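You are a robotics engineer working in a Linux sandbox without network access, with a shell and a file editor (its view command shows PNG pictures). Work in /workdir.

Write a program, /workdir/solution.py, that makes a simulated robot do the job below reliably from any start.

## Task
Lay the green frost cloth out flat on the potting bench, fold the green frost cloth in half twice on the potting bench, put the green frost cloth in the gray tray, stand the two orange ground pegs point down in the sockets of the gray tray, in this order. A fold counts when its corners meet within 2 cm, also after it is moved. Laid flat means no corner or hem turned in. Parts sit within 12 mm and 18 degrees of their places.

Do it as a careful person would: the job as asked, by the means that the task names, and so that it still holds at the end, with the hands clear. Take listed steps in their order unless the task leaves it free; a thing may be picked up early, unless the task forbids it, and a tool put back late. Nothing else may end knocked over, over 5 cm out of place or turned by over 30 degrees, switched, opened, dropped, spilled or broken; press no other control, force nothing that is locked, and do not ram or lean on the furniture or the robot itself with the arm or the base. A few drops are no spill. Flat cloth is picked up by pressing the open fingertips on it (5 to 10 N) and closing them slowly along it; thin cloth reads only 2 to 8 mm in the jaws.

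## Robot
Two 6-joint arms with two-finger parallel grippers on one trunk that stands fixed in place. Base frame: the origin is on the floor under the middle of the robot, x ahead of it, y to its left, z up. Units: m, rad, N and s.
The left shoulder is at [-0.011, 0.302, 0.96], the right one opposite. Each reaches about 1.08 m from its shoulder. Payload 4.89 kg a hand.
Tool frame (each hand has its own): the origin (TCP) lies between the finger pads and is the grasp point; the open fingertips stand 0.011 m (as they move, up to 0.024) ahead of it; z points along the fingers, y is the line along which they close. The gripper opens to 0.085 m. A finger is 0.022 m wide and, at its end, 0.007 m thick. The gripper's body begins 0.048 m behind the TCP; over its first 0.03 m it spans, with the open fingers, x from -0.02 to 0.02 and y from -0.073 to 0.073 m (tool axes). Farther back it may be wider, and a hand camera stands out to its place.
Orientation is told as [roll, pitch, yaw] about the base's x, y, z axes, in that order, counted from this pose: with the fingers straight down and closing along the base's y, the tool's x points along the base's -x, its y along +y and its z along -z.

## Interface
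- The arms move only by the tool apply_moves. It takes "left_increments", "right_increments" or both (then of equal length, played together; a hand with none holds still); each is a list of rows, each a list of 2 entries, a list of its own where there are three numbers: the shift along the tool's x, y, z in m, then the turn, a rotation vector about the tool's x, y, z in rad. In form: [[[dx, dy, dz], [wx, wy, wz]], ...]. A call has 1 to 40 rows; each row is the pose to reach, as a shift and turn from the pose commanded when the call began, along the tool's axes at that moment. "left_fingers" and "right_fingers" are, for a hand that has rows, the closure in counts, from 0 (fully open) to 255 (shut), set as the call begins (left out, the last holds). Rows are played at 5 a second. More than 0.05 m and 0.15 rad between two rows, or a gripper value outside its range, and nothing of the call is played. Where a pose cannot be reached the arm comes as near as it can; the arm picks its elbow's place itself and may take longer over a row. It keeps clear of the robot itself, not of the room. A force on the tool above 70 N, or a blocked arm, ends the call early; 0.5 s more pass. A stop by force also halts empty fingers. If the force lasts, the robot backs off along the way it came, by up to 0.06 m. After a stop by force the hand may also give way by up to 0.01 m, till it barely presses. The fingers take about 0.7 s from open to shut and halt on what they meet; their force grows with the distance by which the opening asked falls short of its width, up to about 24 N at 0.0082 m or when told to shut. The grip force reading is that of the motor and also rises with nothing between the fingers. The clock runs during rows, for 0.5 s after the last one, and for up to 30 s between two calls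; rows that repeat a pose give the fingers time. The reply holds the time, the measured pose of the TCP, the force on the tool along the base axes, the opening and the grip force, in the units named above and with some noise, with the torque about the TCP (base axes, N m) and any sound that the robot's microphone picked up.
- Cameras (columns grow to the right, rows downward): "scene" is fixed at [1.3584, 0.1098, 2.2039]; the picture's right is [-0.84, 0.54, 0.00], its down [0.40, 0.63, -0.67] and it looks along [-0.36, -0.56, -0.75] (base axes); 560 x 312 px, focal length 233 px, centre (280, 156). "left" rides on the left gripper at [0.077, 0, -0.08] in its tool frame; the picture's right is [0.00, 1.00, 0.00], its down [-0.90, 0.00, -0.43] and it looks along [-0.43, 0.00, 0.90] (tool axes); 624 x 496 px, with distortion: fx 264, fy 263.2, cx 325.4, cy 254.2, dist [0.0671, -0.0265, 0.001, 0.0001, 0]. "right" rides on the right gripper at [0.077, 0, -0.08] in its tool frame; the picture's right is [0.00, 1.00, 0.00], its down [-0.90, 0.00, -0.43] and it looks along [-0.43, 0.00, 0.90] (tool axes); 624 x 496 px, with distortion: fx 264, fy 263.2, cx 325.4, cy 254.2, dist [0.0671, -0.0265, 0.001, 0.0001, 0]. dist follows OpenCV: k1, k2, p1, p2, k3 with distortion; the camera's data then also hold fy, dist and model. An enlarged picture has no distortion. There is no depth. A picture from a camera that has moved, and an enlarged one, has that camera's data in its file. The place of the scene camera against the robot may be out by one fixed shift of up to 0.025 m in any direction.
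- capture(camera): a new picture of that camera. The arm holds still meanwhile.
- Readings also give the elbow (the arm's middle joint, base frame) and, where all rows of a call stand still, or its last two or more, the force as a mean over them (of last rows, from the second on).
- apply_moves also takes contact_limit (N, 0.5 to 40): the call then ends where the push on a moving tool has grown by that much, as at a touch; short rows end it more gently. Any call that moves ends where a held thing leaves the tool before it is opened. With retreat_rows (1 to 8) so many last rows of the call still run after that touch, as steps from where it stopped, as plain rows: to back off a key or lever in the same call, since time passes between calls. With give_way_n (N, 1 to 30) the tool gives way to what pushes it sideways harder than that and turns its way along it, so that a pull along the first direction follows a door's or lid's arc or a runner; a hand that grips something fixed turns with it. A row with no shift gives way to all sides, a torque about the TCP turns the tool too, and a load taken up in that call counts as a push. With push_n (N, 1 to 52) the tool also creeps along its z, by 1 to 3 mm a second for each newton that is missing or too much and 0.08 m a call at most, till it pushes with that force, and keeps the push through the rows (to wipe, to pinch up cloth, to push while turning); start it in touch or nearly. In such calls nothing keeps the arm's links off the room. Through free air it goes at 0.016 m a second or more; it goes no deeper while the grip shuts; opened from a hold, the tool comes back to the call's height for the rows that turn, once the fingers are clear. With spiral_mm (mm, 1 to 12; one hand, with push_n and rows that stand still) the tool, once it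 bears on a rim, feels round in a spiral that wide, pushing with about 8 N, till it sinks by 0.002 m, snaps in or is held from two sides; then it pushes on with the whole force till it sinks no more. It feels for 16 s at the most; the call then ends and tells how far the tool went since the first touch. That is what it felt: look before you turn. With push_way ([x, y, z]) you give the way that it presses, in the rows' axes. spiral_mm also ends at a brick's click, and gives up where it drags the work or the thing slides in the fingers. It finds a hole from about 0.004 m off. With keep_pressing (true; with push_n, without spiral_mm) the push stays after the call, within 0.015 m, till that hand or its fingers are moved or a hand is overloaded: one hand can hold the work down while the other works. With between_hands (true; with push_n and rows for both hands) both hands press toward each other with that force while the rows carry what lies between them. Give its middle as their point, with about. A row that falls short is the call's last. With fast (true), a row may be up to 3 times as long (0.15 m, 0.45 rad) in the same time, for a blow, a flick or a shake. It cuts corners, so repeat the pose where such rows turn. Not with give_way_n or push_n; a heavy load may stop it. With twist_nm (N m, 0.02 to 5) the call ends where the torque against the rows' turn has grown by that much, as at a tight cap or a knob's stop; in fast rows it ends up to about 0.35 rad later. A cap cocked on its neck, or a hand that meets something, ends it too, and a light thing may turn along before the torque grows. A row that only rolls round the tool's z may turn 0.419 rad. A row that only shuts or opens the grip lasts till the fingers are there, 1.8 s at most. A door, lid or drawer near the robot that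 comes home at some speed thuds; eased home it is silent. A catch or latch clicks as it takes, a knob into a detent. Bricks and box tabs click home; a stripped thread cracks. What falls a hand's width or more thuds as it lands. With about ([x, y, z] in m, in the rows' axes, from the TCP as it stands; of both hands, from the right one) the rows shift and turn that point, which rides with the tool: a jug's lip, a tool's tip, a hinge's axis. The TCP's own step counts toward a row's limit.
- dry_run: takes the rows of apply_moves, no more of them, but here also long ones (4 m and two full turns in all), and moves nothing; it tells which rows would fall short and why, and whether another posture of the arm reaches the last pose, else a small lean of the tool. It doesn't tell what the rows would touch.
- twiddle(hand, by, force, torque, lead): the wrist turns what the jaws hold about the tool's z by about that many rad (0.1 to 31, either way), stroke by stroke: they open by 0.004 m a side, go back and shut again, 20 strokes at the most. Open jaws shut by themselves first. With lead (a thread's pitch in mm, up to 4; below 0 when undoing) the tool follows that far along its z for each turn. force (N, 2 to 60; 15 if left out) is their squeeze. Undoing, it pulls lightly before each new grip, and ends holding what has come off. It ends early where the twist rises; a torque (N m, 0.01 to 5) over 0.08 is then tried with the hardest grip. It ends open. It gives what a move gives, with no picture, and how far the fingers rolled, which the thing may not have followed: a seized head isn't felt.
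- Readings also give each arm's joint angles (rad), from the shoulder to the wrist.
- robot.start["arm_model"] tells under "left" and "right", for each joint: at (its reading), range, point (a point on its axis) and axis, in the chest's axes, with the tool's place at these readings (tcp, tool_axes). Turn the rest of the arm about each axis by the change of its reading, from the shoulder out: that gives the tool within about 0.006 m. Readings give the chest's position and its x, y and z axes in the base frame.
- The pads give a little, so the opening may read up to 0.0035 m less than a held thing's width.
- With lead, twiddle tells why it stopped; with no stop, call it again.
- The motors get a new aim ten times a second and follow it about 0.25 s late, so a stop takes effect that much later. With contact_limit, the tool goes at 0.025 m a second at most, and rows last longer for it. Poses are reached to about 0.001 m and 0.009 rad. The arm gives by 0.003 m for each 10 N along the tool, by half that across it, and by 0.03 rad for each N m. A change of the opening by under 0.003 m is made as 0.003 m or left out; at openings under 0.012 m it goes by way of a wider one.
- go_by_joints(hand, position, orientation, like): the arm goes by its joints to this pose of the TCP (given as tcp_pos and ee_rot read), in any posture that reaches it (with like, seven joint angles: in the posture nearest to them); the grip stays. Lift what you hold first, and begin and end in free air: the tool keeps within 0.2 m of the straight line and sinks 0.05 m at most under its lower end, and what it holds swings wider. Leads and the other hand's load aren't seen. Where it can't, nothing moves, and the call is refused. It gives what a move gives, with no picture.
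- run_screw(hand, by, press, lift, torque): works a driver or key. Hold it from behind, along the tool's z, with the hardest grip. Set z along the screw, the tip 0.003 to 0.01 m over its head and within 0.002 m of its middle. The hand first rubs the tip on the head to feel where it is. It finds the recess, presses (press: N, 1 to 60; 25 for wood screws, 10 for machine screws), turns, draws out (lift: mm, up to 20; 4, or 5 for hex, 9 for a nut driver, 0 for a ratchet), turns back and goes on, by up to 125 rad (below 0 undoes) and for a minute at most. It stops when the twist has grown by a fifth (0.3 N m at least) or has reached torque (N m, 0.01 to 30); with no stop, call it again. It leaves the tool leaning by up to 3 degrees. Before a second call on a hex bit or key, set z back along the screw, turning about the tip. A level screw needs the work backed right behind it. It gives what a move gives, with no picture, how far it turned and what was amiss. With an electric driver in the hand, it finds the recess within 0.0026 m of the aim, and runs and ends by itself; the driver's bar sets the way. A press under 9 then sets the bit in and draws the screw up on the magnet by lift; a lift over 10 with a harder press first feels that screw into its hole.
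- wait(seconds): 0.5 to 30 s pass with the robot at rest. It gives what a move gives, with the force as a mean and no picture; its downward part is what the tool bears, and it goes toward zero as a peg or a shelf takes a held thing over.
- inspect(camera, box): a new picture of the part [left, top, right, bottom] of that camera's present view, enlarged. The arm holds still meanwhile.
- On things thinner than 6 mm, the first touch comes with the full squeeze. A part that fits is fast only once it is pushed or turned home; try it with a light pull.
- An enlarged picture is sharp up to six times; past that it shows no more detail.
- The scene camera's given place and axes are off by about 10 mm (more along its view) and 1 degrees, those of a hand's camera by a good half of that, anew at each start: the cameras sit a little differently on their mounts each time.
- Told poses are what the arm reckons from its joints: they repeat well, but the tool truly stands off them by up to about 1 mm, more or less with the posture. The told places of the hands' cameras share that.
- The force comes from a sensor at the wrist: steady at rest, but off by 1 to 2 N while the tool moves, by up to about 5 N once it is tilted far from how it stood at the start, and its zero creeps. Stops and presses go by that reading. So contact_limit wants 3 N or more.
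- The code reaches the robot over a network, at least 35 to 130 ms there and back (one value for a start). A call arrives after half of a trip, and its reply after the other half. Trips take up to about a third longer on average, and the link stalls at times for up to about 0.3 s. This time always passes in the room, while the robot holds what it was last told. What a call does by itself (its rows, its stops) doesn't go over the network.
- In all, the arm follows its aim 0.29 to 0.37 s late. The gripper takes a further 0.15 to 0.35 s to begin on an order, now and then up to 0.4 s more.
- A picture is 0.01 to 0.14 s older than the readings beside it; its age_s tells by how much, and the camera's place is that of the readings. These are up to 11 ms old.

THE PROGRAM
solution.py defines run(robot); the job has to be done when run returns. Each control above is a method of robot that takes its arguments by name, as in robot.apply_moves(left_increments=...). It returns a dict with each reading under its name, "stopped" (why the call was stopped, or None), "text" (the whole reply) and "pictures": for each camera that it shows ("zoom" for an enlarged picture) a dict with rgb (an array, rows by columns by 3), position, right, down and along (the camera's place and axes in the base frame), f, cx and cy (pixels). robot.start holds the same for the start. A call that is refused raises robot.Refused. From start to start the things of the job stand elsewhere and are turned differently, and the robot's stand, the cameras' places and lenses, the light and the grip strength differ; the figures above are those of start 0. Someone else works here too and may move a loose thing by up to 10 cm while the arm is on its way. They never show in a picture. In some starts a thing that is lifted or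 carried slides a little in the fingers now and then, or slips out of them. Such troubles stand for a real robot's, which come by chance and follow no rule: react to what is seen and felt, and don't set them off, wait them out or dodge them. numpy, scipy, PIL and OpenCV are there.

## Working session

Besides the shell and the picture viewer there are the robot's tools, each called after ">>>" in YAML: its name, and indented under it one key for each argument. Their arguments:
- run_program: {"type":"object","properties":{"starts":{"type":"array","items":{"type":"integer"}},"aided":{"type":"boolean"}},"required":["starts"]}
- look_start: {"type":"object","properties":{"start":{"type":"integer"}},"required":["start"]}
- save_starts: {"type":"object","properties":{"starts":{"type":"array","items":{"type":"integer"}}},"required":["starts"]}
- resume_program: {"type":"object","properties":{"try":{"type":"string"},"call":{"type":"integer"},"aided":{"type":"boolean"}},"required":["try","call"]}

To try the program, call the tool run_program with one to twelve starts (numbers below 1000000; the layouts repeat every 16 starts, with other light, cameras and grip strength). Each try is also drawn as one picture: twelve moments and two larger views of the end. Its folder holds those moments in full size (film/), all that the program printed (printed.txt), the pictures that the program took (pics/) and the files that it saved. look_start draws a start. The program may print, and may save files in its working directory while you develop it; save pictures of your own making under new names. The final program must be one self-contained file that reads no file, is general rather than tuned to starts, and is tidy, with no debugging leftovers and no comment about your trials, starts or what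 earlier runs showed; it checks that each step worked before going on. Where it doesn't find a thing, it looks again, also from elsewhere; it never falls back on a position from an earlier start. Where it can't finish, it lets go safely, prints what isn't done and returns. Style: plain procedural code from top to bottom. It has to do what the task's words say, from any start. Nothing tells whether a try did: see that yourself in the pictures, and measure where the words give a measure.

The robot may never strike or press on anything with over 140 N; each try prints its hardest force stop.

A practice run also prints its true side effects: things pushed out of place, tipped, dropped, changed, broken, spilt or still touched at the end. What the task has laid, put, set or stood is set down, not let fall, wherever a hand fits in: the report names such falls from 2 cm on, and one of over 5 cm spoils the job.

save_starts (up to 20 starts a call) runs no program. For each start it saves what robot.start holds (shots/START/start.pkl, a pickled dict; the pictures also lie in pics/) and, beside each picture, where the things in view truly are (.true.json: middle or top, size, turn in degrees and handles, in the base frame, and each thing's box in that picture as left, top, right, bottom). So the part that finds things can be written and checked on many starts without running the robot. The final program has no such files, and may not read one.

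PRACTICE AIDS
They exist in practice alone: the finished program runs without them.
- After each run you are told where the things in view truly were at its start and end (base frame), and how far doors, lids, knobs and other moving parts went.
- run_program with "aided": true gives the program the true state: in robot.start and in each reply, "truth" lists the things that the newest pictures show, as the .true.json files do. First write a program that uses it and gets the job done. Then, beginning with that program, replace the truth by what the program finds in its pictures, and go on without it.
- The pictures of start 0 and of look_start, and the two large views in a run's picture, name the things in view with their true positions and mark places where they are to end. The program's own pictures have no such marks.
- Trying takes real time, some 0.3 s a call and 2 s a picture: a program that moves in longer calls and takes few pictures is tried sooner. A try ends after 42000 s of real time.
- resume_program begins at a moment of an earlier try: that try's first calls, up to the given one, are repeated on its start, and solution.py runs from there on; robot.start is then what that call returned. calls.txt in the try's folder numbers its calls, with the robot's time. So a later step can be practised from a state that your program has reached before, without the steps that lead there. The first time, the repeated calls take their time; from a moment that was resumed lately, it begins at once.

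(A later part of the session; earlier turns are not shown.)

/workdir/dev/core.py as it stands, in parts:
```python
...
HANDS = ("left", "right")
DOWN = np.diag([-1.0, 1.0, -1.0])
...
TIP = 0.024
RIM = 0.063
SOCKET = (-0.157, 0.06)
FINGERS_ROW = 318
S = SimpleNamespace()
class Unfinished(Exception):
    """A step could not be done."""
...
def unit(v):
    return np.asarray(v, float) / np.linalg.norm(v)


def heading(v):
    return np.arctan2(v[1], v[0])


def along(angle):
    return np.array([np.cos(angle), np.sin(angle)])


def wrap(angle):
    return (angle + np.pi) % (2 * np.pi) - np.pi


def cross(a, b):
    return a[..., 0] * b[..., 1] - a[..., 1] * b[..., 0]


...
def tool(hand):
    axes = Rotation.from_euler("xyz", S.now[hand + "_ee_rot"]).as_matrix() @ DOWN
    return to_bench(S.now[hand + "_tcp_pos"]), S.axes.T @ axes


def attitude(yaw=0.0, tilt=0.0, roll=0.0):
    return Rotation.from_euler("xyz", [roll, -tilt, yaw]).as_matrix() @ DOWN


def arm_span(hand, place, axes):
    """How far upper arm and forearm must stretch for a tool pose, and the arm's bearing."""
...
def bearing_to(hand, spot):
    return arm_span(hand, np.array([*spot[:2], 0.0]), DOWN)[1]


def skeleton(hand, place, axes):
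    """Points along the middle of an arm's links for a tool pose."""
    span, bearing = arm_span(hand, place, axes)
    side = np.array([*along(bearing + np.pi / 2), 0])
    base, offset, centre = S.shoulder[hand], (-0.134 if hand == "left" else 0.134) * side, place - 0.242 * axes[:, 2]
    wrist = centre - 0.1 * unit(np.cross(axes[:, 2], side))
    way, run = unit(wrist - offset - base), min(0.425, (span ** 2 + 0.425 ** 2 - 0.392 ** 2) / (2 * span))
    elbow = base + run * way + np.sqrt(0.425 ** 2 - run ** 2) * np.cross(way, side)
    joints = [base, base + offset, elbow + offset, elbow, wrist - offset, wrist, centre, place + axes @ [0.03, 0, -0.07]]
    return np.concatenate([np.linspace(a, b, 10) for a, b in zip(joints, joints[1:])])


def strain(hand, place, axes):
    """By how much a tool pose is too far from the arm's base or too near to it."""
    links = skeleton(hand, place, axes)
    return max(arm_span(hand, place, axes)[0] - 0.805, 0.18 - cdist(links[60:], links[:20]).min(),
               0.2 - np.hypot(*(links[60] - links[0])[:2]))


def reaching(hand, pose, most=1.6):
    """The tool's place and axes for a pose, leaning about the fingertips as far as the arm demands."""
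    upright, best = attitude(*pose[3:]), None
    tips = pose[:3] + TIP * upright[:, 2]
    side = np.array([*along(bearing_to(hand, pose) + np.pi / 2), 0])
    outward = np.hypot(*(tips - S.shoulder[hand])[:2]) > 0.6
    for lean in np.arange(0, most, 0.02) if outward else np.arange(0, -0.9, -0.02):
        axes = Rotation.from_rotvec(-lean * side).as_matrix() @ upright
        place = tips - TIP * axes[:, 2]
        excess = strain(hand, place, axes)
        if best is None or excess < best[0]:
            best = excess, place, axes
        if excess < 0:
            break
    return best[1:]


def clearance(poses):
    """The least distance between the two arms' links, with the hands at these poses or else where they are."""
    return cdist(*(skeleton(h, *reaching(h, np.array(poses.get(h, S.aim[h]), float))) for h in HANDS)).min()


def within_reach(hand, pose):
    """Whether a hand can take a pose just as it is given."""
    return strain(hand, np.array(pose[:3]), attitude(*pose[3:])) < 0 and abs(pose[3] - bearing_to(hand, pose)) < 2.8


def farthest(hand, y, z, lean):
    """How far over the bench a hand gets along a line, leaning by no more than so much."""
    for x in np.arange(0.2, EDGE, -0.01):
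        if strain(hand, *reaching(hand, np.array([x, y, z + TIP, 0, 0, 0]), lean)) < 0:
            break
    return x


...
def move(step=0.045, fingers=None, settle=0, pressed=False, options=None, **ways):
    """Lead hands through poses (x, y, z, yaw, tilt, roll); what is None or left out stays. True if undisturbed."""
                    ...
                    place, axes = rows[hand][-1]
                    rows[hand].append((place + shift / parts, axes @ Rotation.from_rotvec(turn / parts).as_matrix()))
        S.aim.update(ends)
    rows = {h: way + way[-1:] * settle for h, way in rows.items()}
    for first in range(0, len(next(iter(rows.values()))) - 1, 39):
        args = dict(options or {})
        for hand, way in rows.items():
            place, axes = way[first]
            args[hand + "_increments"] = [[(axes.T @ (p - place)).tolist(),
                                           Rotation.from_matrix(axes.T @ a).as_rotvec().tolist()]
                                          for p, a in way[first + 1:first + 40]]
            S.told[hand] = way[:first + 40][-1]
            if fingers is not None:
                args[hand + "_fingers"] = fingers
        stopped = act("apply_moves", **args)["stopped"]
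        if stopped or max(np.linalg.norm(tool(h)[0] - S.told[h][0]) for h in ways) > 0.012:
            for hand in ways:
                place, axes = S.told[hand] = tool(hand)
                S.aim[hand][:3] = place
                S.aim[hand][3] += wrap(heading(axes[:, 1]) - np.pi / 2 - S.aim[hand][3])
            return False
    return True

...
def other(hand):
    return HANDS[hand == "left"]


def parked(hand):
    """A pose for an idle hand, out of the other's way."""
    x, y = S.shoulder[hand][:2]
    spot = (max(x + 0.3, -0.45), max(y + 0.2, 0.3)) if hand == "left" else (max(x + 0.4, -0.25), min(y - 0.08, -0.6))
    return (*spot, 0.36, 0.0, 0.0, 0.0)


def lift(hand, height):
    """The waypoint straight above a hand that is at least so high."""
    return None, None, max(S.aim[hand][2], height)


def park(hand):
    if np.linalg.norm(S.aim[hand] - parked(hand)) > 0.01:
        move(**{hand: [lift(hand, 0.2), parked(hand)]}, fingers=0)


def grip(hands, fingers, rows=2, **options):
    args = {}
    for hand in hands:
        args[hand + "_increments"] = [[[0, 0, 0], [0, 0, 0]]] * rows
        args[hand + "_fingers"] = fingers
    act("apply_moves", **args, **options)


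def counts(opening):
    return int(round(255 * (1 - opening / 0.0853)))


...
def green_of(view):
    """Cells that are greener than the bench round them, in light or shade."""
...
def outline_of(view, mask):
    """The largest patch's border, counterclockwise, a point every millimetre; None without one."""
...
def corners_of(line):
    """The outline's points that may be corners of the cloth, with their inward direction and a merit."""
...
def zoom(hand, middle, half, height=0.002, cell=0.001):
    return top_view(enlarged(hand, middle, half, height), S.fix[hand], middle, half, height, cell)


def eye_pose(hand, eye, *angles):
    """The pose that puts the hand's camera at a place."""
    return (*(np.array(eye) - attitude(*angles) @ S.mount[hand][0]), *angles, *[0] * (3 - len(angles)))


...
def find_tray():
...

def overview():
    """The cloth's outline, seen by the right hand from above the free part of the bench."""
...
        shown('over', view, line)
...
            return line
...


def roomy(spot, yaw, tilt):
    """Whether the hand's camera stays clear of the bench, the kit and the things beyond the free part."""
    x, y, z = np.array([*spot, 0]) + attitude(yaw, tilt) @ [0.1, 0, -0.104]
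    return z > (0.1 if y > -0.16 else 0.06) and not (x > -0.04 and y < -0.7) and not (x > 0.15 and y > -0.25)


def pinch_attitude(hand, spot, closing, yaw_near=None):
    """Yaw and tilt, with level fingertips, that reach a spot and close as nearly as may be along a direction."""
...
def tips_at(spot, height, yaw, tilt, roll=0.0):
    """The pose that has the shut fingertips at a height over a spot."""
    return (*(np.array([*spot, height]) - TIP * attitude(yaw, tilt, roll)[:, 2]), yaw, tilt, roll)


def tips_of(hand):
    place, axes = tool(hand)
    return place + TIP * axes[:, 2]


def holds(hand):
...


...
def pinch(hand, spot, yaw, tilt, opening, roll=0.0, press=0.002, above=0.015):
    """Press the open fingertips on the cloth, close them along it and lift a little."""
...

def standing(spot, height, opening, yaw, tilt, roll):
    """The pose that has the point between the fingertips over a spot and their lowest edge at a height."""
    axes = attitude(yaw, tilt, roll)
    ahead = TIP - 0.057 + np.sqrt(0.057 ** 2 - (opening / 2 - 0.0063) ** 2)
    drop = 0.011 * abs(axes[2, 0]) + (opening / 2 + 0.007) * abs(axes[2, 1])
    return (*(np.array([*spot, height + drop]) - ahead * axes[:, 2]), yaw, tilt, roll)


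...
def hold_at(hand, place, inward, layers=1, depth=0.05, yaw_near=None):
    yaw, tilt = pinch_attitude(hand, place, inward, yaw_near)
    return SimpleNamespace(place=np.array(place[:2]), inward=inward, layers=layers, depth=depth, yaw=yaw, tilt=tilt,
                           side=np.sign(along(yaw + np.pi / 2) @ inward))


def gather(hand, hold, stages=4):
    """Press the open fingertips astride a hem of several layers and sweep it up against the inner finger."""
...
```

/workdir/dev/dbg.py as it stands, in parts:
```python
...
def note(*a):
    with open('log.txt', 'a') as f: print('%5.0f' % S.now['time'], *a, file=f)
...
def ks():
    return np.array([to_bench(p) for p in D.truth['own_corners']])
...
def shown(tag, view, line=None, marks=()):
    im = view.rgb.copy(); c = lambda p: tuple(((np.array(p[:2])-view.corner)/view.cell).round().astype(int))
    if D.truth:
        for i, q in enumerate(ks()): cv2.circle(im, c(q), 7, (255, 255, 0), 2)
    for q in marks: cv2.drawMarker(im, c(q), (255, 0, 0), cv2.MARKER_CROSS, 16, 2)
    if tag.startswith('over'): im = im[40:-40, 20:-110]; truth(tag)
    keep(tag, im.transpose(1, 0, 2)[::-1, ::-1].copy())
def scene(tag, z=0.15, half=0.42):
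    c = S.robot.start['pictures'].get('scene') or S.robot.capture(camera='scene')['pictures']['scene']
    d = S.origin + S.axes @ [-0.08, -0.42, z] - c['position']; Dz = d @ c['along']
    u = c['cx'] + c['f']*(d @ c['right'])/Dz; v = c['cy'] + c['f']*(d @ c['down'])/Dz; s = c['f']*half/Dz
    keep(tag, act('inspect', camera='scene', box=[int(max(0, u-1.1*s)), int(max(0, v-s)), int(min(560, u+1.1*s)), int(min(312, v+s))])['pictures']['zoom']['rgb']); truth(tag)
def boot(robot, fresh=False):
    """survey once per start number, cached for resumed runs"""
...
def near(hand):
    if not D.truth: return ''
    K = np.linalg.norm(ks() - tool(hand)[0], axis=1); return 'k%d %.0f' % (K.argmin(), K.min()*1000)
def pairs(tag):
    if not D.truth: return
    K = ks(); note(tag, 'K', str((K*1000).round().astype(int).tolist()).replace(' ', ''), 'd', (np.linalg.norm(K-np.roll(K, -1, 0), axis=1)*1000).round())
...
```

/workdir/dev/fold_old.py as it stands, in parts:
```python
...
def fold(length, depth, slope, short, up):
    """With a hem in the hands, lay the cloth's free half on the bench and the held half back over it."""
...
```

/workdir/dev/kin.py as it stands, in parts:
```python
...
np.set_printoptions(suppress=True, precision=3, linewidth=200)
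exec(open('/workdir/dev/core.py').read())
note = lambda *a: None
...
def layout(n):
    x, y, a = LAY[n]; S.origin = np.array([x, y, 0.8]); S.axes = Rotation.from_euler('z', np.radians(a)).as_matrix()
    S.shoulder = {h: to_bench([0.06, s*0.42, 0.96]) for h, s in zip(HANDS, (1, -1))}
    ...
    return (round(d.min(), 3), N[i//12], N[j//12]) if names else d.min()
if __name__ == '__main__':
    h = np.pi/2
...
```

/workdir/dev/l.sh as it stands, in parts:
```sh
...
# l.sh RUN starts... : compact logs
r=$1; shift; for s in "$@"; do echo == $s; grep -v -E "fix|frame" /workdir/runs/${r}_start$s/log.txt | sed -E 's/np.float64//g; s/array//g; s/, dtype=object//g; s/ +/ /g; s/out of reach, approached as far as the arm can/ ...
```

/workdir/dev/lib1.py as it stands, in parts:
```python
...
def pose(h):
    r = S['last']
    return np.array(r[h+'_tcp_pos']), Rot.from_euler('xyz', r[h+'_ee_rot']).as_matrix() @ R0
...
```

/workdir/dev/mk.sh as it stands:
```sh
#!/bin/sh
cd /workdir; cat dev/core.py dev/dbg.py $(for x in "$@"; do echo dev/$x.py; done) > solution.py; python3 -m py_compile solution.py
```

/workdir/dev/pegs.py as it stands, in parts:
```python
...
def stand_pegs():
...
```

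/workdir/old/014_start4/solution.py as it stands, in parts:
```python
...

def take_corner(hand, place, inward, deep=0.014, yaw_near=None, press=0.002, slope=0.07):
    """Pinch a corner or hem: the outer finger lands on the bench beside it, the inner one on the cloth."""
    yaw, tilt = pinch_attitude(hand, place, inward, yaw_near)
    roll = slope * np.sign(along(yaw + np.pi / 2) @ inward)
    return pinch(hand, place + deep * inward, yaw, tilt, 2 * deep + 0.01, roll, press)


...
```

```bash
cd /workdir; cp dev/flat.py dev/flat_old.py; cp dev/fold.py dev/fold_old.py; cat > dev/flat.py <<'P'


def hover(hand, spot, yaw, tilt, half=0.07, height=0.125):
    """The corners that the cloth's outline shows round a spot, from close above it."""
    above = (*(np.array([*spot, 0.0]) - height * attitude(yaw, tilt)[:, 2]), yaw, tilt, 0.0)
    move(**{hand: [lift(hand, 0.12), above]}, fingers=0, settle=1)
    view = zoom(hand, spot, half, cell=half / 140)
    line = outline_of(view, green_of(view))
    shown('close', view, line)
    inside = cv2.erode(view.shown.astype(np.uint8), np.ones((21, 21)), borderValue=0)
    return [c for c in (corners_of(line) if line is not None else [])
            if inside[tuple(np.clip((c.place - view.corner) / view.cell, 0, 279).astype(int)[::-1])]]


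def pick_corner(hand, corner, yaw_near=None):
    """Look at a corner from close by and pinch it, a little deeper if the first pinch is empty."""
    for deep in (0.016, 0.021):
        stance = pinch_attitude(hand, corner.place, corner.inward, yaw_near)
        near_by = [c for c in (hover(hand, corner.place, *stance) if stance else [])
                   if np.linalg.norm(c.place - corner.place) < 0.035 and c.inward @ corner.inward > 0.5]
        corner = max(near_by, key=lambda c: c.merit, default=None)
        stance = corner and pinch_attitude(hand, corner.place + deep * corner.inward, corner.inward, yaw_near)
        if not stance:
            note('   no stance', hand, corner and corner.place)
            return False
        roll = 0.07 * np.sign(along(stance[0] + np.pi / 2) @ corner.inward)
        if pinch(hand, corner.place + deep * corner.inward, *stance, 2 * deep + 0.01, roll):
            return True
    return False


def slide(hand, start, shift):
    """Press the shut fingertips on the cloth and draw it along the bench."""
    farther = max(start, start + shift, key=lambda p: np.linalg.norm(p - S.shoulder[hand][:2]))
    stance = pinch_attitude(hand, farther, RIGHTWARD)
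    if stance:
        move(**{hand: [lift(hand, 0.1)] + [standing(start, z, 0.0, *stance, 0.0) for z in (0.07, 0.015)]}, fingers=255)
        move(**{hand: [standing(start, -0.001, 0.0, *stance, 0.0)]}, step=0.012, options={"contact_limit": 5})
        move(**{hand: [(*(S.aim[hand][:2] + shift),)]}, step=0.02, pressed=True)
        move(**{hand: [lift(hand, 0.1)]})


def let_go(*hands, opening=0.06):
    grip(hands, counts(opening), rows=3)
    move(**{h: [(None, None, S.aim[h][2] + 0.1)] for h in hands})


# ------------------------------------------------- the cloth in both hands

def by_hem(left, across, span, way):
    """Ways for the hands that hold a hem from its left end on, through (distance ahead, height, the cloth's slope)."""
    ahead, ways = np.array([-across[1], across[0]]), {h: [] for h in HANDS}
    for forward, height, slope in way:
        for hand, side in zip(HANDS, (-1, 1)):
            square = round(np.cos(S.turn[hand]))
            yaw = heading(across) + S.turn[hand] + side * abs(square) * np.arctan(np.cos(slope))
            tilt = -side * square * np.arcsin(np.sin(slope) / np.sqrt(2))
            run = span / 2 + side * (span / 2 - 0.01 * np.cos(slope) ** 2)
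            ways[hand].append(tips_at(left + forward * ahead + run * across, height, yaw, tilt))
    return ways


def carry(span, way, **options):
    """Lead the held hem, square to the bench, through (x, height, the cloth's slope)."""
    return move(**by_hem(np.array([0.0, SIDE]), RIGHTWARD, span, way), **options)


def both_hold():
    return all(holds(h) for h in HANDS)


def hang(slope, longest):
    """Lift the cloth in both hands, turn it square to the bench and draw it taut; tells the hands' distance or None."""
    left, right = (tips_of(h)[:2] for h in HANDS)
    span, top = np.linalg.norm(right - left) - 0.03, [(-0.17, LONG + 0.02, PLUMB)]
    move(**by_hem(left, unit(right - left), span, [(0.0, 0.2, (slope + PLUMB) / 2)]), step=0.04)
    if both_hold() and carry(span, top):
        carry(longest, top, step=0.004, options={"contact_limit": 3})
        span = np.linalg.norm(tips_of("left") - tips_of("right")) - 0.003
        note('span %.3f' % span, [(S.now[h + '_opening'], near(h), round(np.degrees(S.aim[h][3]))) for h in HANDS], S.now['right_force']); scene('hang', 0.25, 0.42)
        return span if both_hold() else None
    return None


def drop_of(span):
    """How far the cloth hangs down when it is held by a diagonal, a long hem or a short one."""
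    return 0.29 if span > 0.48 else SHORT if span > 0.385 else LONG


def trailing(start, travel, drop, low):
    """The way of a hem that lays the cloth hanging from it on the bench, touching down at a shallow angle."""
    runs = np.linspace(0, abs(travel), 9)
    heights = np.maximum(low, drop - np.interp(runs, (0, 0.05, 0.12, 0.205, 0.305, 0.6), (0.008, 0.026, 0.053, 0.118, 0.224, 0.65)))
    bends = np.minimum(2.4 * runs, np.interp(heights, (0.012, 0.07, 0.15, 0.26), (1.38, 1.0, 0.6, 0.33)))
    return [*zip(start + np.sign(travel) * runs, heights, PLUMB + np.sign(travel) * bends)]


def lay(span, start, end, low):
    """Lay the hanging cloth on the bench from one x to another, and bring the held hem down there."""
    drop = drop_of(span)
    return (carry(span, [(start, drop + 0.02, PLUMB)], settle=4)
            and carry(span, trailing(start, end - start, drop, low) + [(end, low, PLUMB + 1.38 * np.sign(end - start))],
                      step=0.025, settle=1))


# ------------------------------------------------------------- laying flat

def usable(corner):
    x, y = corner.place
    return EDGE + 0.012 < x < 0.19 and -0.76 < y < -0.165 and pinch_attitude("right", corner.place, corner.inward)


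def lay_away(span):
    """Lay the cloth down away from the robot; where the left arm is too short for that, over the bench's edge."""
    end = min(FAR, farthest("left", SIDE, 0.01, 0.65))
    clean = span > 0.41 and round(np.cos(S.turn["left"]))
    if clean and end < FAR - 0.01:
        carry(span, [(EDGE - 0.045, SHORT + 0.03, PLUMB)], settle=4)
        carry(span, [(EDGE - 0.045, end - EDGE - 0.05, PLUMB), (end - 0.08, 0.08, 2.5), (end, 0.012, 2.95)], step=0.025, settle=1)
    else:
        lay(span, EDGE + 0.01, min(end, drop_of(span) - 0.23) if span < 0.48 else min(end, -0.02), 0.012 if clean else 0.04)
    scene('away', 0.05, 0.36)


def next_corner(span):
    """Lay the cloth down toward the robot and move the right hand on to the corner that trails next to the left one."""
    start = min(-0.02, farthest("left", SIDE, drop_of(span), 1.6))
    if not lay(span, start, max(EDGE - 0.025, S.shoulder["right"][0] + 0.23), 0.05):
        return False
    let_go("right")
    if span < 0.48:
        move(left=[(-0.36, -0.13)])
    line = overview()
    tips = [c for c in corners_of(line) if c.inward[0] < -0.3 and c.place[0] > EDGE + 0.07 and usable(c)]
    note('tips', [(c.place.round(3), round(c.merit, 1)) for c in tips])
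    tip = max(tips, key=lambda c: min(c.merit, -0.5) + 8 * c.place[1], default=None)
    S.turn = {"left": max(S.turn["left"] - np.pi, -1.25), "right": 0.0}
    return tip is not None and holds("left") and pick_corner("right", tip, -1.0)


def spread(slope, longest):
    """With two corners in the hands, go on to a hem, the long one if it may be, and lay the cloth out by it."""
    span = hang(slope, longest)
    if span and not (0.41 < span < LONG and round(np.cos(S.turn["left"]))):
        span = hang(np.pi, 0.58) if next_corner(span) else None
    if span:
        lay_away(span)
        if both_hold():
            let_go(*HANDS)


def take_tail():
    """Draw the cloth that hangs from the right hand over the bench's edge, and take its last corner in the left."""
    yaw, crossing = heading(DRAG) + np.pi / 2, np.array([EDGE, -0.19])
    for height in (0.4, 0.28):
        park("left")
        move(right=[(None, None, 0.32, None, 0, 0), (-0.2, -0.3, 0.62, yaw), (EDGE - 0.045, -0.165)], settle=4)
        move(right=[(None, None, height), (*(crossing + (height - 0.06) * DRAG), 0.22)], step=0.03)
        move(left=[(-0.21, -0.16, 0.17, yaw, 0.0, 0.0)], fingers=0, settle=1)
        for _ in range(8):
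            view = zoom("left", crossing + [0.07, -0.05], 0.15)
            line = outline_of(view, green_of(view) * (view.x > EDGE + 0.003))
            shown('tail', view)
            if not holds("right") or line is None:
                break
            if line[:, 0].min() > EDGE + 0.015:
                tail = min(corners_of(line), key=lambda c: c.place @ DRAG - 0.012 * max(c.merit, -3), default=None)
                note('tail', tail and (tail.place.round(3), round(tail.merit, 1)), near('right'))
                if tail and tail.place[1] > -0.32 and pick_corner("left", tail, yaw):
                    return True
                break
            pull = 0.02 if line[:, 0].min() > EDGE + 0.006 else 0.045
            move(right=[(*(S.aim["right"][:2] + pull * DRAG),)], step=0.02, settle=1)
        if not holds("right"):
            return False
    move(right=[(None, None, 0.06)])
    let_go("right")
    return False


def hems_of(line):
    """Hems that lie straight between two sound corners, each as its corners in the outline's order."""
    corners = [c for c in corners_of(line) if c.merit > -1.5 and c.place[0] > EDGE + 0.008]
    hems = []
    for a, b in zip(corners, corners[1:] + corners[:1]):
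        between = np.roll(line, -a.index, 0)[:(b.index - a.index) % len(line)]
        if (SHORT - 0.04 < np.linalg.norm(b.place - a.place) < LONG + 0.022
                and np.abs(cross(between - a.place, unit(b.place - a.place))).max() < 0.03):
            hems.append((a, b))
    return hems


def take_hem(hem):
    """Take a hem's corners in both hands; tells the slope at which the cloth lies to it, or None."""
    left, right = sorted(hem, key=lambda c: c.place[0] - c.place[1])
    slope, way = 0.0 if left is hem[0] else np.pi, heading(right.place - left.place)
    slant = np.arctan(np.cos(slope))
    if not (pick_corner("right", right, way + slant) and pick_corner("left", left, 0.8)):
        return None
    S.turn = {"left": np.pi * round((S.aim["left"][3] - way + slant) / np.pi), "right": 0.0}
    return slope


def box_of(line):
    """The outline's near left, far left, far right and near right corners."""
    return np.array([line[np.argmax(line @ way)] for way in ([-1, 1], [1, 1], [1, -1], [-1, -1])])


def area_of(line):
    return cross(line, np.roll(line, -1, 0)).sum() / 2


def draw_up(line):
    """If the open cloth hangs over the bench's edge, draw the far corner that lags away from the robot."""
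    box = box_of(line)
    side = int(box[2, 0] < box[1, 0])
    corner, mate = box[1 + side], box[2 - side]
    if not (line[:, 0].min() < EDGE + 0.015 and corner[0] < FAR - 0.008 and abs(corner[1] - mate[1]) > LONG - 0.05
            and area_of(line) > -0.85 * area_of(box)):
        return False
    goal = np.array([min(FAR + 0.005, mate[0] + 0.05), SIDE + 0.008 - side * LONG])
    slide("right", corner + [-0.025, 0.025 if side else -0.025], np.clip(goal - corner, (0, -0.03), (0.12, 0.03)))
    return True


def lies_flat(line):
    box = box_of(line)
    return (len(hems_of(line)) == 4 and area_of(line) > 0.965 * SHORT * LONG
            and np.linalg.norm(box[0] - box[3]) > LONG - 0.025 and box[0, 1] > -0.3)


def clear_hands():
    """Put down what the left hand alone still holds, and get that hand out of the way."""
    if holds("left"):
        if holds("right"):
            let_go("left")
        else:
            park("right")
            move(left=[(None, None, 0.3, None, 0, 0), (-0.2, -0.22, 0.58, 0.0), (-0.17, -0.3), (-0.2, -0.24, 0.06)], step=0.035)
            let_go("left")
    park("left")


def lay_flat():
    """Open the cloth till it lies flat with a long hem toward the robot; tells its outline."""
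    tried = []
    for _ in range(30):
        if not holds("right"):
            line = overview()
            note('area %.3f' % (area_of(line) / SHORT / LONG), 'hems', len(hems_of(line)), [((c.place * 1000).round().astype(int).tolist(), round(float(c.merit), 1)) for c in corners_of(line) if c.merit > -2.5][:5])
            if lies_flat(line):
                return line
            if S.now['time'] - D.t0 > D.cap: raise Unfinished('slow')
            if draw_up(line):
                continue
            fresh = lambda c: -3 * sum(np.linalg.norm(c.place - place) < 0.015 for place in tried)
            hems = [h for h in hems_of(line) if max(c.place[1] for c in h) > -0.33 and all(usable(c) and fresh(c) > -6 for c in h)]
            if hems:
                hem = max(hems, key=lambda h: sum(min(c.merit, 0) + fresh(c) / 3 - 4 * c.place[0] for c in h)
                          + 30 * np.linalg.norm(h[0].place - h[1].place))
                tried += [c.place for c in hem]
                slope = take_hem(hem)
                if slope is not None:
                    spread(slope, np.linalg.norm(hem[0].place - hem[1].place) + 0.03)
                clear_hands()
                continue
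            corner = max(filter(usable, corners_of(line)), key=lambda c: c.merit + fresh(c), default=None)
            if corner is None:
                raise Unfinished("the cloth shows no corner within reach")
            tried.append(corner.place)
            pick_corner("right", corner)
        if holds("right") and take_tail():
            S.turn = {h: np.pi / 2 for h in HANDS}
            spread(PLUMB, 0.6)
        clear_hands()
    raise Unfinished("the cloth does not lie flat")
P
cat > dev/fold.py <<'P'


# ----------------------------------------------------------------- folding

def laid_corner(hand, spot):
    """The near corner on a hand's side of the cloth that lies under it."""
    view = zoom(hand, spot, 0.06, cell=0.0005)
    line = outline_of(view, green_of(view))
    shown('low', view)
    return spot if line is None else line[np.argmax(line @ [-1, 0.6 if hand == "left" else -0.6])]


def first_fold(line):
    """Hang the flat cloth by its near hem, lay the free half on the bench and the held half back over it."""
    hem = min(hems_of(line), key=lambda h: h[0].place[0] + h[1].place[0])
    span = take_hem(hem) is not None and hang(0.0, LONG - 0.016)
    if not span:
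        return False
    x = np.clip(farthest("left", SIDE, 0.17, 1.2) - 0.2, -0.24, -0.215)
    carry(span, [(x - 0.04, SHORT + 0.02, PLUMB)], settle=5)
    carry(span, trailing(x - 0.04, 0.205, SHORT, 0.0), step=0.02)
    carry(span, [(x + 0.205, 0.19, 1.8), (x + 0.205, 0.15, 1.5), (x + 0.15, 0.145, 1.15), (x + 0.1, 0.12, 0.85)], step=0.025, settle=1)
    if not both_hold():
        return False
    left, right = (laid_corner(h, np.array([x, y])) for h, y in zip(HANDS, (SIDE + 0.01, SIDE + 0.01 - LONG)))
    note('low', left.round(4), right.round(4)); pairs('look')
    across = unit(right - left)
    move(**by_hem((left + right - span * across) / 2, across, span, [(0.045, 0.067, 0.5), (0.02, 0.012, 0.2)]), step=0.02, settle=1)
    note([tips_of(h).round(3) for h in HANDS])
    let_go(*HANDS)
    park("left")
    return True


def second_fold(line):
    """Gather the strip's right end and turn it over onto the left end."""
    near_left, far_left, far_right, near_right = box_of(line)
    start, end = near_right + 0.105 * unit(far_right - near_right), near_left + 0.105 * unit(far_left - near_left)
    length, way = np.linalg.norm(end - start), unit(end - start)
    opening = gather("right", hold_at("right", start, along(heading(far_right - near_right) + np.pi / 2), 2, 0.05, yaw_near=0.0))
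    note('grip', opening)
    arc = (0.05, 0.045), (0.1, 0.11), (0.17, 0.16), (0.26, 0.17), (0.33, 0.13), (length - 0.08, 0.07), (length - 0.06, 0.03)
    move(right=[tips_at(start + run * way, height, heading(way) - np.pi / 2, 0.0) for run, height in arc], step=0.025, settle=1)
    note(tips_of('right').round(3))
    let_go("right", opening=0.08)
    return True


def into_tray(line):
    """Gather the packet by its four corners, hang it over the tray and lay it in."""
    corner, _, opposite, _ = box_of(line)
    size, inward = np.linalg.norm(opposite - corner), unit(opposite - corner)
    park("right")
    tray = find_tray()
    hand = min(HANDS, key=lambda h: np.linalg.norm(tray.middle + (0.11, 0.09) - S.shoulder[h][:2]))
    park(other(hand))
    hold = hold_at(hand, corner, inward, 4, 0.045, yaw_near=bearing_to(hand, corner) - 0.9)
    opening = gather(hand, hold)
    note('grip', hand, opening, hold.yaw, size)
    way = along(tray.yaw + np.arctan2(SHORT / 2, LONG / 2))
    yaw, far, drop = hold.yaw + wrap(heading(way) - heading(inward)), tray.middle + size / 2 * way, size - 0.018
    move(**{hand: [tips_at(corner + run * inward, height, hold.yaw, 0.0) for run, height in ((0.06, 0.06), (0.15, 0.2), (0.18, 0.35))]
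            + [tips_at(far + 0.015 * way, 0.35, yaw, 0.0)]}, step=0.035, settle=4)
    spread_of('hung')
    slope = (-0.015, drop + 0.01), (0.03, drop - 0.01), (0.09, drop - 0.045), (0.18, drop - 0.13), (size - 0.062, 0.08), (size - 0.052, 0.035)
    move(**{hand: [tips_at(far - run * way, height, yaw, 0.0) for run, height in slope]}, step=0.02, settle=1)
    let_go(hand, opening=0.05)
    look(hand, tray.middle, 0.17, 'tray', 0.37, 0.02); spread_of('tray')
    return True
P
cat > dev/main.py <<'P'


def run(robot):
    boot(robot); D.t0 = S.now['time']; D.cap = 300
    try:
        line = lay_flat()
        note('FLAT')
        if first_fold(line):
            line = overview(); pairs('F1')
            box = box_of(line); note('box', box.round(3).tolist())
            for p in box[[0, 3]]: look('right', p + [0.02, 0], 0.05, 'c1', 0.17)
            if abs(np.linalg.norm(box[0] - box[3]) - LONG) < 0.04 and area_of(line) < 0.6 * SHORT * LONG:
                second_fold(line)
                line = overview(); spread_of('F2'); note('box', box_of(line).round(3).tolist())
                look('right', box_of(line)[0] + [0.02, -0.02], 0.06, 'c2', 0.17)
                into_tray(line)
                stand_pegs()
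                spread_of('end')
    except Unfinished as e:
        note('UNFINISHED', e)
P
cat >> dev/dbg.py <<'P'
def look(hand, p, half=0.06, tag='z', h=0.17, z=0.002):
    move(**{hand: [lift(hand, 0.12), eye_pose(hand, (p[0], p[1], h), 0.0, -0.2)]}, fingers=0, settle=1)
    v = zoom(hand, p[:2], half, z, cell=half / 150); shown(tag, v); return v
def spread_of(tag):
    if not D.truth: return
    K = ks(); note(tag, 'K', str((K*1000).round().astype(int).tolist()).replace(' ', ''), 'max3 %.0f max2 %.0f' % (cdist(K, K).max()*1000, cdist(K[:, :2], K[:, :2]).max()*1000))
P
python3 - <<'P'
s=open('/workdir/dev/core.py').read()
s=s.replace('SHORT, LONG = 0.37, 0.45\nEDGE = -0.264\n','SHORT, LONG = 0.374, 0.453\nEDGE, FAR, SIDE = -0.264, 0.144, -0.195\nRIGHTWARD, DRAG = np.array([0.0, -1.0]), np.array([0.707, -0.707])\nPLUMB = np.pi / 2\n')
a=s.index('def overview('); b=s.index('def roomy(')
s=s[:a]+'''def overview():
    """The cloth's outline, seen by the right hand from above the free part of the bench."""
    for y, height, half in ((-0.45, 0.52, 0.36), (-0.35, 0.6, 0.5), (-0.55, 0.58, 0.5)):
        x = max(-0.12, S.shoulder["right"][0] + 0.45)
        tilt = np.arctan2(np.array([-0.3, 0.22]) - x, height).mean() - 0.18
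        move(right=[lift("right", 0.15), eye_pose("right", (x, y, height), 0.0, tilt)], fingers=0, settle=1)
        view = zoom("right", (-0.04, y - 0.02), half)
        line = outline_of(view, green_of(view) * ((view.x < -0.01) | (view.y > -0.725)) * (view.x < 0.25))
        shown('over', view, line)
        if line is not None:
            return line
    raise Unfinished("the cloth was not found")


'''+s[b:]
s=s.replace('''def holds(hand):
    return S.now[hand + "_opening"] > 0.001
''','''def tips_of(hand):
    place, axes = tool(hand)
    return place + TIP * axes[:, 2]


def holds(hand):
    return 0.001 < S.now[hand + "_opening"] < 0.02
''')
a=s.index('def take_corner('); b=s.index('def standing(')
s=s[:a]+s[b:]
s=s.replace("        note('   F', S.now[hand + \"_force\"], S.now[hand + \"_opening\"])\n","")
open('/workdir/dev/core.py','w').write(s)
P
dev/mk.sh flat fold pegs main; grep -h -o -E "opening[a-z\"']*:? ?\[?0\.00(0[0-9]|1[01])" runs/034_start*/log.txt | head -3; grep -h pinch runs/034_start*/log.txt | awk '{print $(NF-2)}' | sort | uniq -c | tr '\n' ' '
```

```text
     14 0.0       1 0.0011       1 0.0012      11 0.0015       2 0.0016       4 0.0017       9 0.0019       7 0.002       2 0.0021       6 0.0022       5 0.0024       4 0.0025       1 0.0027       1 0.003       1 0.0032       1 0.0033 
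```

```bash
cd /workdir; sed -i 's/return 0.001 < S.now\[hand + "_opening"\] < 0.02/return 0.0005 < S.now[hand + "_opening"] < 0.02/' dev/core.py; cat > dev/mock.py <<'P'
import sys, inspect, time
exec(open('/workdir/dev/kin.py').read().split("def skeleton")[0])
for f in 'flat fold pegs'.split(): exec(open('/workdir/dev/%s.py' % f).read())
shown = scene = pairs = spread_of = keep = lambda *a, **k: None
look = lambda *a: None
near = lambda h: ''
G = SimpleNamespace(poly=None, pose={}, spans=[], bad={}, polys=[])
def setnow():
    for h in HANDS:
        p, a = G.pose[h]
        S.now[h+'_tcp_pos'] = S.origin + S.axes @ p; S.now[h+'_ee_rot'] = Rotation.from_matrix(S.axes @ a @ DOWN).as_euler('xyz')
def flag(kind, v):
    st = [f.function for f in inspect.stack(0)[2:8] if f.function not in ('move', 'act', 'check', 'carry', '<module>', 'flag', 'rise', 'grip')][:2]
    k = (kind, '<'.join(st))
    if v > 0 and v > G.bad.get(k, (0,))[0]: G.bad[k] = (round(float(v), 3), [G.pose[h][0].round(2).tolist() for h in HANDS])
def check():
    sk = {h: skeleton(h, *G.pose[h]) for h in HANDS}
    flag('arms', 0.18 - cdist(*sk.values()).min())
    for h in HANDS:
        p, a = G.pose[h]; flag('strain ' + h, strain(h, p, a) - 0.003)
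        b = arm_span(h, p, a)[1]; side = np.array([*along(b+np.pi/2), 0]); ax = unit(np.cross(a[:, 2], side))
        flag('j5 ' + h, abs(a[:, 2] @ side) - 0.97)
        j6 = np.arctan2(a[:, 1] @ ax, a[:, 1] @ np.cross(ax, a[:, 2]))
        flag('j6 ' + h, abs(j6) - 2.95)
        body = np.vstack([sk[h][20:70], [p - t*a[:, 2] for t in (0.05, 0.1, 0.15)], p + a @ [0.077, 0, -0.08]])
        flag('bottle ' + h, 0.1 - cdist(body, [[0.056, -0.785, z] for z in (0.05, 0.1, 0.15, 0.19)]).min())
        flag('spout ' + h, 0.08 - cdist(body, [[0.23, -0.76, 0.26], [0.3, -0.7, 0.2]]).min())
        over = (body[:, 1] > -0.165) & (body[:, 1] < 0.165) & (np.abs(body[:, 0]) < 0.2)
        if over.any(): flag('tray ' + h, 0.095 - body[over, 2].min())
        flag('low ' + h, 0.04 - body[:, 2].min())
def act(name, **args):
    S.now['stopped'] = None
    if name == 'apply_moves':
        start = dict(G.pose); hs = [h for h in HANDS if h+'_increments' in args]; n = len(args[hs[0]+'_increments'])
        for h in hs:
            if h+'_fingers' in args: S.now[h+'_opening'] = max(0.002, 0.0853*(1-args[h+'_fingers']/255))
        for i in range(n):
            for h in hs:
                d, w = args[h+'_increments'][i]; p, a = start[h]; new = p + a @ d, a @ Rotation.from_rotvec(w).as_matrix()
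                assert np.linalg.norm(new[0]-G.pose[h][0]) < 0.0501 and Rotation.from_matrix(G.pose[h][1].T @ new[1]).magnitude() < 0.1501
                G.pose[h] = new
            check(); S.now['time'] += 0.2
            T = {h: G.pose[h][0] + TIP*G.pose[h][1][:, 2] for h in HANDS}
            if 'contact_limit' in args and (T[hs[0]][2] < 0 or (len(hs) == 2 and np.linalg.norm(T['left']-T['right']) > G.spans[0])):
                S.now['stopped'] = 'touch'
                if len(hs) == 2: G.spans.pop(0)
                break
        S.now['time'] += 0.7; setnow()
    return S.now
def zoom(hand, middle, half, height=0.002, cell=0.001):
    ticks = np.arange(-half, half, cell); x, y = np.meshgrid(middle[0]+ticks, middle[1]+ticks)
    rgb = np.full((*x.shape, 3), 180, np.uint8); c = np.array(middle[:2]) - half
    if G.polys and half > 0.3: G.poly = G.polys.pop(0)
    cv2.fillPoly(rgb, [((np.array(G.poly)-c)/cell).round().astype(np.int32)], (60, 120, 70))
    return SimpleNamespace(rgb=rgb, shown=np.ones(x.shape, bool), corner=c, cell=cell, x=x, y=y)
def rect(x0, x1, y0, y1): return [(x0, y0), (x0, y1), (x1, y1), (x1, y0)]
def find_tray():
    move(left=[eye_pose("left", (-0.2, 0, 0.32), 0.0, 0.0)], fingers=0); return SimpleNamespace(middle=np.zeros(2), yaw=0.0)
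def begin(n):
    layout(n); G.bad = {}
    S.now = {'time': 0, **{h+k: v for h in HANDS for k, v in (('_opening', 0.085), ('_force', [0, 0, 0]))}}
    G.pose = {h: reaching(h, np.array(parked(h))) for h in HANDS}; setnow()
    S.aim = {h: np.array(parked(h)) for h in HANDS}; S.told = dict(G.pose)
    S.mount = {h: (np.array([0.077, 0, -0.08]), None) for h in HANDS}
def report(n, *a):
    print(n, 't %.0f' % S.now['time'], *a)
    for k, v in G.bad.items(): print('    ', *k, *v)
if __name__ == '__main__':
  for n in map(int, sys.argv[1:]):
    begin(n); r = []
    G.poly = rect(-0.2, -0.05, -0.3, -0.55); r.append(pick_corner('right', corners_of(overview())[0]))
    G.poly = [(-0.235, -0.215), (-0.2, -0.33), (-0.1, -0.35), (-0.12, -0.23)]; r.append(take_tail())
    S.turn = {h: np.pi/2 for h in HANDS}; G.spans = [0.55, 0.34]
    G.polys = [[(-0.264, -0.21), (-0.264, -0.73), (-0.06, -0.39)]]; spread(PLUMB, 0.6); clear_hands()
    G.poly = rect(-0.22, 0.1, -0.19, -0.56); hem = min(hems_of(overview()), key=lambda h: h[0].place[0]+h[1].place[0]); sl = take_hem(hem); r.append(sl)
    xt = min(-0.02, farthest('left', SIDE, LONG, 1.6)) - 0.045
    G.spans = [0.355, 0.435]; G.polys = [rect(-0.264, xt, -0.19, -0.56)]; spread(sl, 0.4); r.append(dict(S.turn)); clear_hands()
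    e = min(FAR, farthest("left", SIDE, 0.01, 0.65))
    G.poly = rect(-0.264, min(e, 0.1), -0.19, -0.64); r.append(draw_up(overview()))
    G.poly = [(-0.264, -0.19), (-0.264, -0.64), (0.1, -0.64), (0.09, -0.19)]; r.append(draw_up(overview()))
    G.poly = rect(-0.23, 0.144, -0.19, -0.643); line = overview(); r.append(lies_flat(line)); G.spans = [0.435]; r.append(first_fold(line))
    G.poly = rect(-0.22, -0.035, -0.19, -0.643); second_fold(overview())
    G.poly = rect(-0.22, -0.035, -0.19, -0.42); into_tray(overview())
    park('right'); move(left=[(-0.2, -0.2, 0.3, 0, 0, 0)], fingers=255); clear_hands()
    report(n, r)
P
time python3 dev/mock.py 0 1 9 5 11 2>&1 | sed 's/np.float64//g' | cut -c1-170
```

```text
0 t 337 [True, True, 0.0, {'left': 0.0, 'right': 0.0}, True, True, np.True_, True]
     strain right take_tail 0.037 [[-0.45, 0.67, 0.36], [-0.23, -0.27, 0.62]]
     strain left lay<next_corner 0.008 [[-0.03, -0.17, 0.48], [-0.03, -0.56, 0.49]]
     tray right pinch<pick_corner 0.001 [[-0.36, -0.13, 0.07], [-0.07, -0.2, 0.01]]
     arms hang<spread 0.092 [[-0.37, -0.14, 0.22], [-0.1, -0.2, 0.22]]
     tray left lay_away<spread 0.049 [[-0.0, -0.2, 0.03], [0.01, -0.62, 0.04]]
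     tray left let_go<spread 0.049 [[-0.0, -0.2, 0.03], [0.01, -0.62, 0.04]]
1 t 339 [True, True, 0.0, {'left': 0.0, 'right': 0.0}, True, True, np.True_, True]
     arms hang<spread 0.015 [[-0.19, -0.19, 0.49], [-0.17, -0.62, 0.5]]
     arms lay<next_corner 0.009 [[-0.24, -0.2, 0.18], [-0.24, -0.74, 0.18]]
     arms lay<lay_away 0.022 [[-0.2, -0.19, 0.44], [-0.18, -0.55, 0.44]]
     strain left lay<next_corner 0.056 [[-0.06, -0.18, 0.48], [-0.05, -0.57, 0.49]]
     tray left lay_away<spread 0.039 [[-0.07, -0.2, 0.03], [-0.06, -0.62, 0.04]]
     tray left let_go<spread 0.039 [[-0.07, -0.2, 0.03], [-0.06, -0.62, 0.04]]
     strain left first_fold 0.045 [[-0.02, -0.18, 0.16], [-0.01, -0.65, 0.17]]
     arms clear_hands 0.059 [[-0.19, -0.29, 0.57], [-0.07, -0.6, 0.36]]
9 t 342 [True, True, 0.0, {'left': 0.0, 'right': 0.0}, True, True, np.True_, True]
     strain left lay<next_corner 0.054 [[-0.05, -0.18, 0.48], [-0.03, -0.57, 0.49]]
     strain right lay_away<spread 0.03 [[-0.31, -0.18, 0.19], [-0.31, -0.65, 0.18]]
     tray left lay_away<spread 0.034 [[-0.05, -0.2, 0.03], [-0.04, -0.62, 0.04]]
     tray left let_go<spread 0.034 [[-0.05, -0.2, 0.03], [-0.04, -0.62, 0.04]]
     strain left first_fold 0.023 [[-0.02, -0.18, 0.16], [-0.01, -0.65, 0.17]]
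5 t 340 [True, True, 0.0, {'left': 0.0, 'right': 0.0}, True, True, np.True_, True]
     tray left lay_away<spread 0.042 [[0.1, -0.2, 0.03], [0.1, -0.62, 0.04]]
     tray left let_go<spread 0.042 [[0.1, -0.2, 0.03], [0.1, -0.62, 0.04]]
11 t 332 [True, True, 0.0, {'left': 0.0, 'right': 0.0}, True, True, np.True_, True]
     strain right take_tail 0.03 [[-0.15, 0.32, 0.36], [-0.31, -0.16, 0.62]]
     arms take_tail 0.036 [[-0.15, 0.32, 0.36], [-0.31, -0.16, 0.48]]
     tray left lay<lay_away 0.016 [[0.14, -0.19, 0.04], [0.14, -0.63, 0.04]]
     bottle right lay<lay_away 0.006 [[0.14, -0.2, 0.04], [0.14, -0.62, 0.04]]
     bottle right let_go<spread 0.006 [[0.14, -0.2, 0.04], [0.14, -0.62, 0.04]]
real	1m31.879s
user	1m31.324s
sys	0m0.495s
```

```bash
cd /workdir; python3 - <<'P'
import cv2, numpy as np
a=[cv2.imread(f) for f in ('runs/034_start8/09_hang.jpg' if False else 'runs/034_start8/24_hang.jpg','runs/034_start2/09_hang.jpg','runs/034_start11/08_hang.jpg')]
a=[cv2.resize(i,(i.shape[1]*420//i.shape[0],420)) for i in a]
cv2.imwrite('dev/m.png',np.hstack(a))
P
```

```text
(no output)
```

View /workdir/dev/m.png

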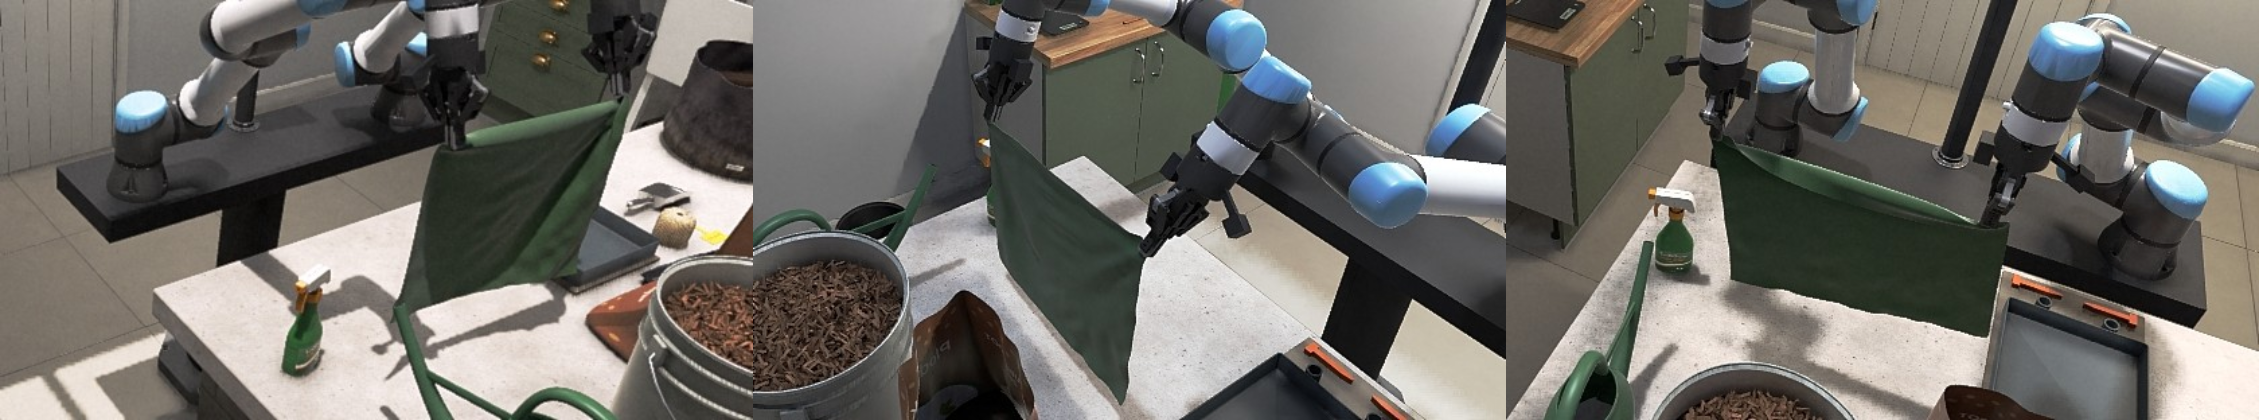

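```bash
cd /workdir; python3 - <<'P'
s=open('dev/core.py').read()
a=s.index('def strain('); b=s.index('def clearance(')
s=s[:a]+'''def strain(hand, place, axes):
    """By how much a tool pose is too far out, too near the arm's base or too near the bottle, and where to lean."""
    links, (span, bearing) = skeleton(hand, place, axes), arm_span(hand, place, axes)
    outward = np.array([*along(bearing), (place - links[0])[2]])
    cramped = max(0.18 - cdist(links[60:], links[:20]).min(), 0.2 - np.hypot(*(links[60] - links[0])[:2]))
    return max((span - 0.805, outward), (cramped, (links[0] - place) * [1, 1, 0]),
               (0.105 - cdist(links[30:], BOTTLE).min(), np.array([0, -1, 0])), key=lambda pair: pair[0])


def reaching(hand, pose, most=1.6):
    """The tool's place and axes for a pose, leaning about the fingertips as far as the arm demands."""
    axes, options = attitude(*pose[3:]), []
    tips = pose[:3] + TIP * axes[:, 2]
    for _ in np.arange(0, most, 0.03):
        place = tips - TIP * axes[:, 2]
        excess, way = strain(hand, place, axes)
        options.append((excess, place, axes))
        if excess < 0:
            break
        axes = Rotation.from_rotvec(0.03 * unit(np.cross(axes[:, 2], way))).as_matrix() @ axes
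    return min(options, key=lambda option: option[0])[1:]


'''+s[b:]
s=s.replace("return strain(hand, np.array(pose[:3]), attitude(*pose[3:])) < 0 and","return strain(hand, np.array(pose[:3]), attitude(*pose[3:]))[0] < 0 and")
s=s.replace("lean)) < 0:","lean))[0] < 0:")
s=s.replace("TIP = 0.024\n","TIP = 0.024\nBOTTLE = np.array([(0.056, -0.78, height) for height in (0.05, 0.1, 0.15, 0.2)])\n")
s=s.replace('spot = (max(x + 0.3, -0.45), max(y + 0.2, 0.3)) if','spot = (max(x + 0.15, -0.45), min(y + 0.42, 0.67)) if')
open('dev/core.py','w').write(s)
s=open('dev/flat.py').read()
s=s.replace('''            run = span / 2 + side * (span / 2 - 0.01 * np.cos(slope) ** 2)
            ways[hand].append(tips_at(left + forward * ahead + run * across, height, yaw, tilt))
''','''            roll = -0.35 * np.cos(yaw) if hand == "left" and not square else 0.0
            run = span / 2 + side * (span / 2 - 0.01 * np.cos(slope) ** 2)
            ways[hand].append(tips_at(left + forward * ahead + run * across, height, yaw, tilt, roll))
''')
s=s.replace("[(0.0, 0.2, (slope + PLUMB) / 2)]), step=0.04)","[(0.0, 0.07, (3 * slope + PLUMB) / 4)]), step=0.04)")
s=s.replace('''    end = min(FAR, farthest("left", SIDE, 0.01, 0.65))
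    clean = span > 0.41 and round(np.cos(S.turn["left"]))
''','''    clean = span > 0.41 and S.turn["left"] == np.pi
    end = min(FAR, farthest("left", SIDE, 0.01, 0.65 if clean else 0.5))
''')
s=s.replace("0.012 if clean else 0.04)","0.012 if clean else 0.09)")
s=s.replace('''            move(left=[(None, None, 0.3, None, 0, 0), (-0.2, -0.22, 0.58, 0.0), (-0.17, -0.3), (-0.2, -0.24, 0.06)], step=0.035)
''','''            y = next((y for y in (-0.38, -0.32, -0.26) if clearance({"left": (-0.18, y, 0.58, 0, 0, 0)}) > 0.2), SIDE)
            move(left=[(None, None, 0.3, None, 0, 0), (-0.18, y, 0.58, 0.0), (-0.2, max(y, -0.25), 0.06)], step=0.035)
''')
open('dev/flat.py','w').write(s)
s=open('dev/fold.py').read()
s=s.replace("0.17, 1.2) - 0.2","0.17, 0.9) - 0.2")
open('dev/fold.py','w').write(s)
s=open('dev/mock.py').read()
s=s.replace("strain(h, p, a) - 0.003","strain(h, p, a)[0] - 0.003")
s=s.replace("""    e = min(FAR,""","""    G.poly = rect(-0.22, 0.1, -0.19, -0.64); hem = min(hems_of(overview()), key=lambda h: h[0].place[0]+h[1].place[0]); sl = take_hem(hem); G.spans = [0.435]; spread(sl, 0.48); clear_hands()
    e = min(FAR,""")
open('dev/mock.py','w').write(s)
P
(python3 dev/mock.py 0 1 9 5 > /tmp/a.txt 2>&1 & python3 dev/mock.py 11 10 14 7 > /tmp/b.txt 2>&1; wait); cat /tmp/a.txt /tmp/b.txt | sed 's/np.float64//g' | cut -c1-170
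```

```text
0 t 382 [True, True, 0.0, {'left': 0.0, 'right': 0.0}, True, True, np.True_, True]
     tray right pinch<pick_corner 0.001 [[-0.36, -0.13, 0.07], [-0.07, -0.2, 0.01]]
     strain left clear_hands 0.026 [[-0.2, -0.36, 0.56], [-0.25, -0.6, 0.36]]
1 t 386 [True, True, 0.0, {'left': 0.0, 'right': 0.0}, True, True, np.True_, True]
     strain left lay<next_corner 0.001 [[-0.07, -0.19, 0.47], [-0.05, -0.57, 0.49]]
9 t 385 [True, True, 0.0, {'left': 0.0, 'right': 0.0}, True, True, np.True_, True]
5 t 393 [True, True, 0.0, {'left': 0.0, 'right': 0.0}, True, True, np.True_, True]
11 t 386 [True, True, 0.0, {'left': 0.0, 'right': 0.0}, True, True, np.True_, True]
     strain right lay<lay_away 0.002 [[0.14, -0.2, 0.04], [0.14, -0.62, 0.04]]
10 t 375 [True, True, 0.0, {'left': 0.0, 'right': 0.0}, True, True, np.True_, True]
     strain right lay<lay_away 0.002 [[0.13, -0.19, 0.04], [0.13, -0.62, 0.04]]
     strain right let_go<spread 0.002 [[0.14, -0.2, 0.06], [0.14, -0.62, 0.06]]
14 t 397 [True, True, 0.0, {'left': 0.0, 'right': 0.0}, True, True, np.True_, True]
7 t 379 [True, True, 0.0, {'left': 0.0, 'right': 0.0}, True, True, np.True_, True]
```

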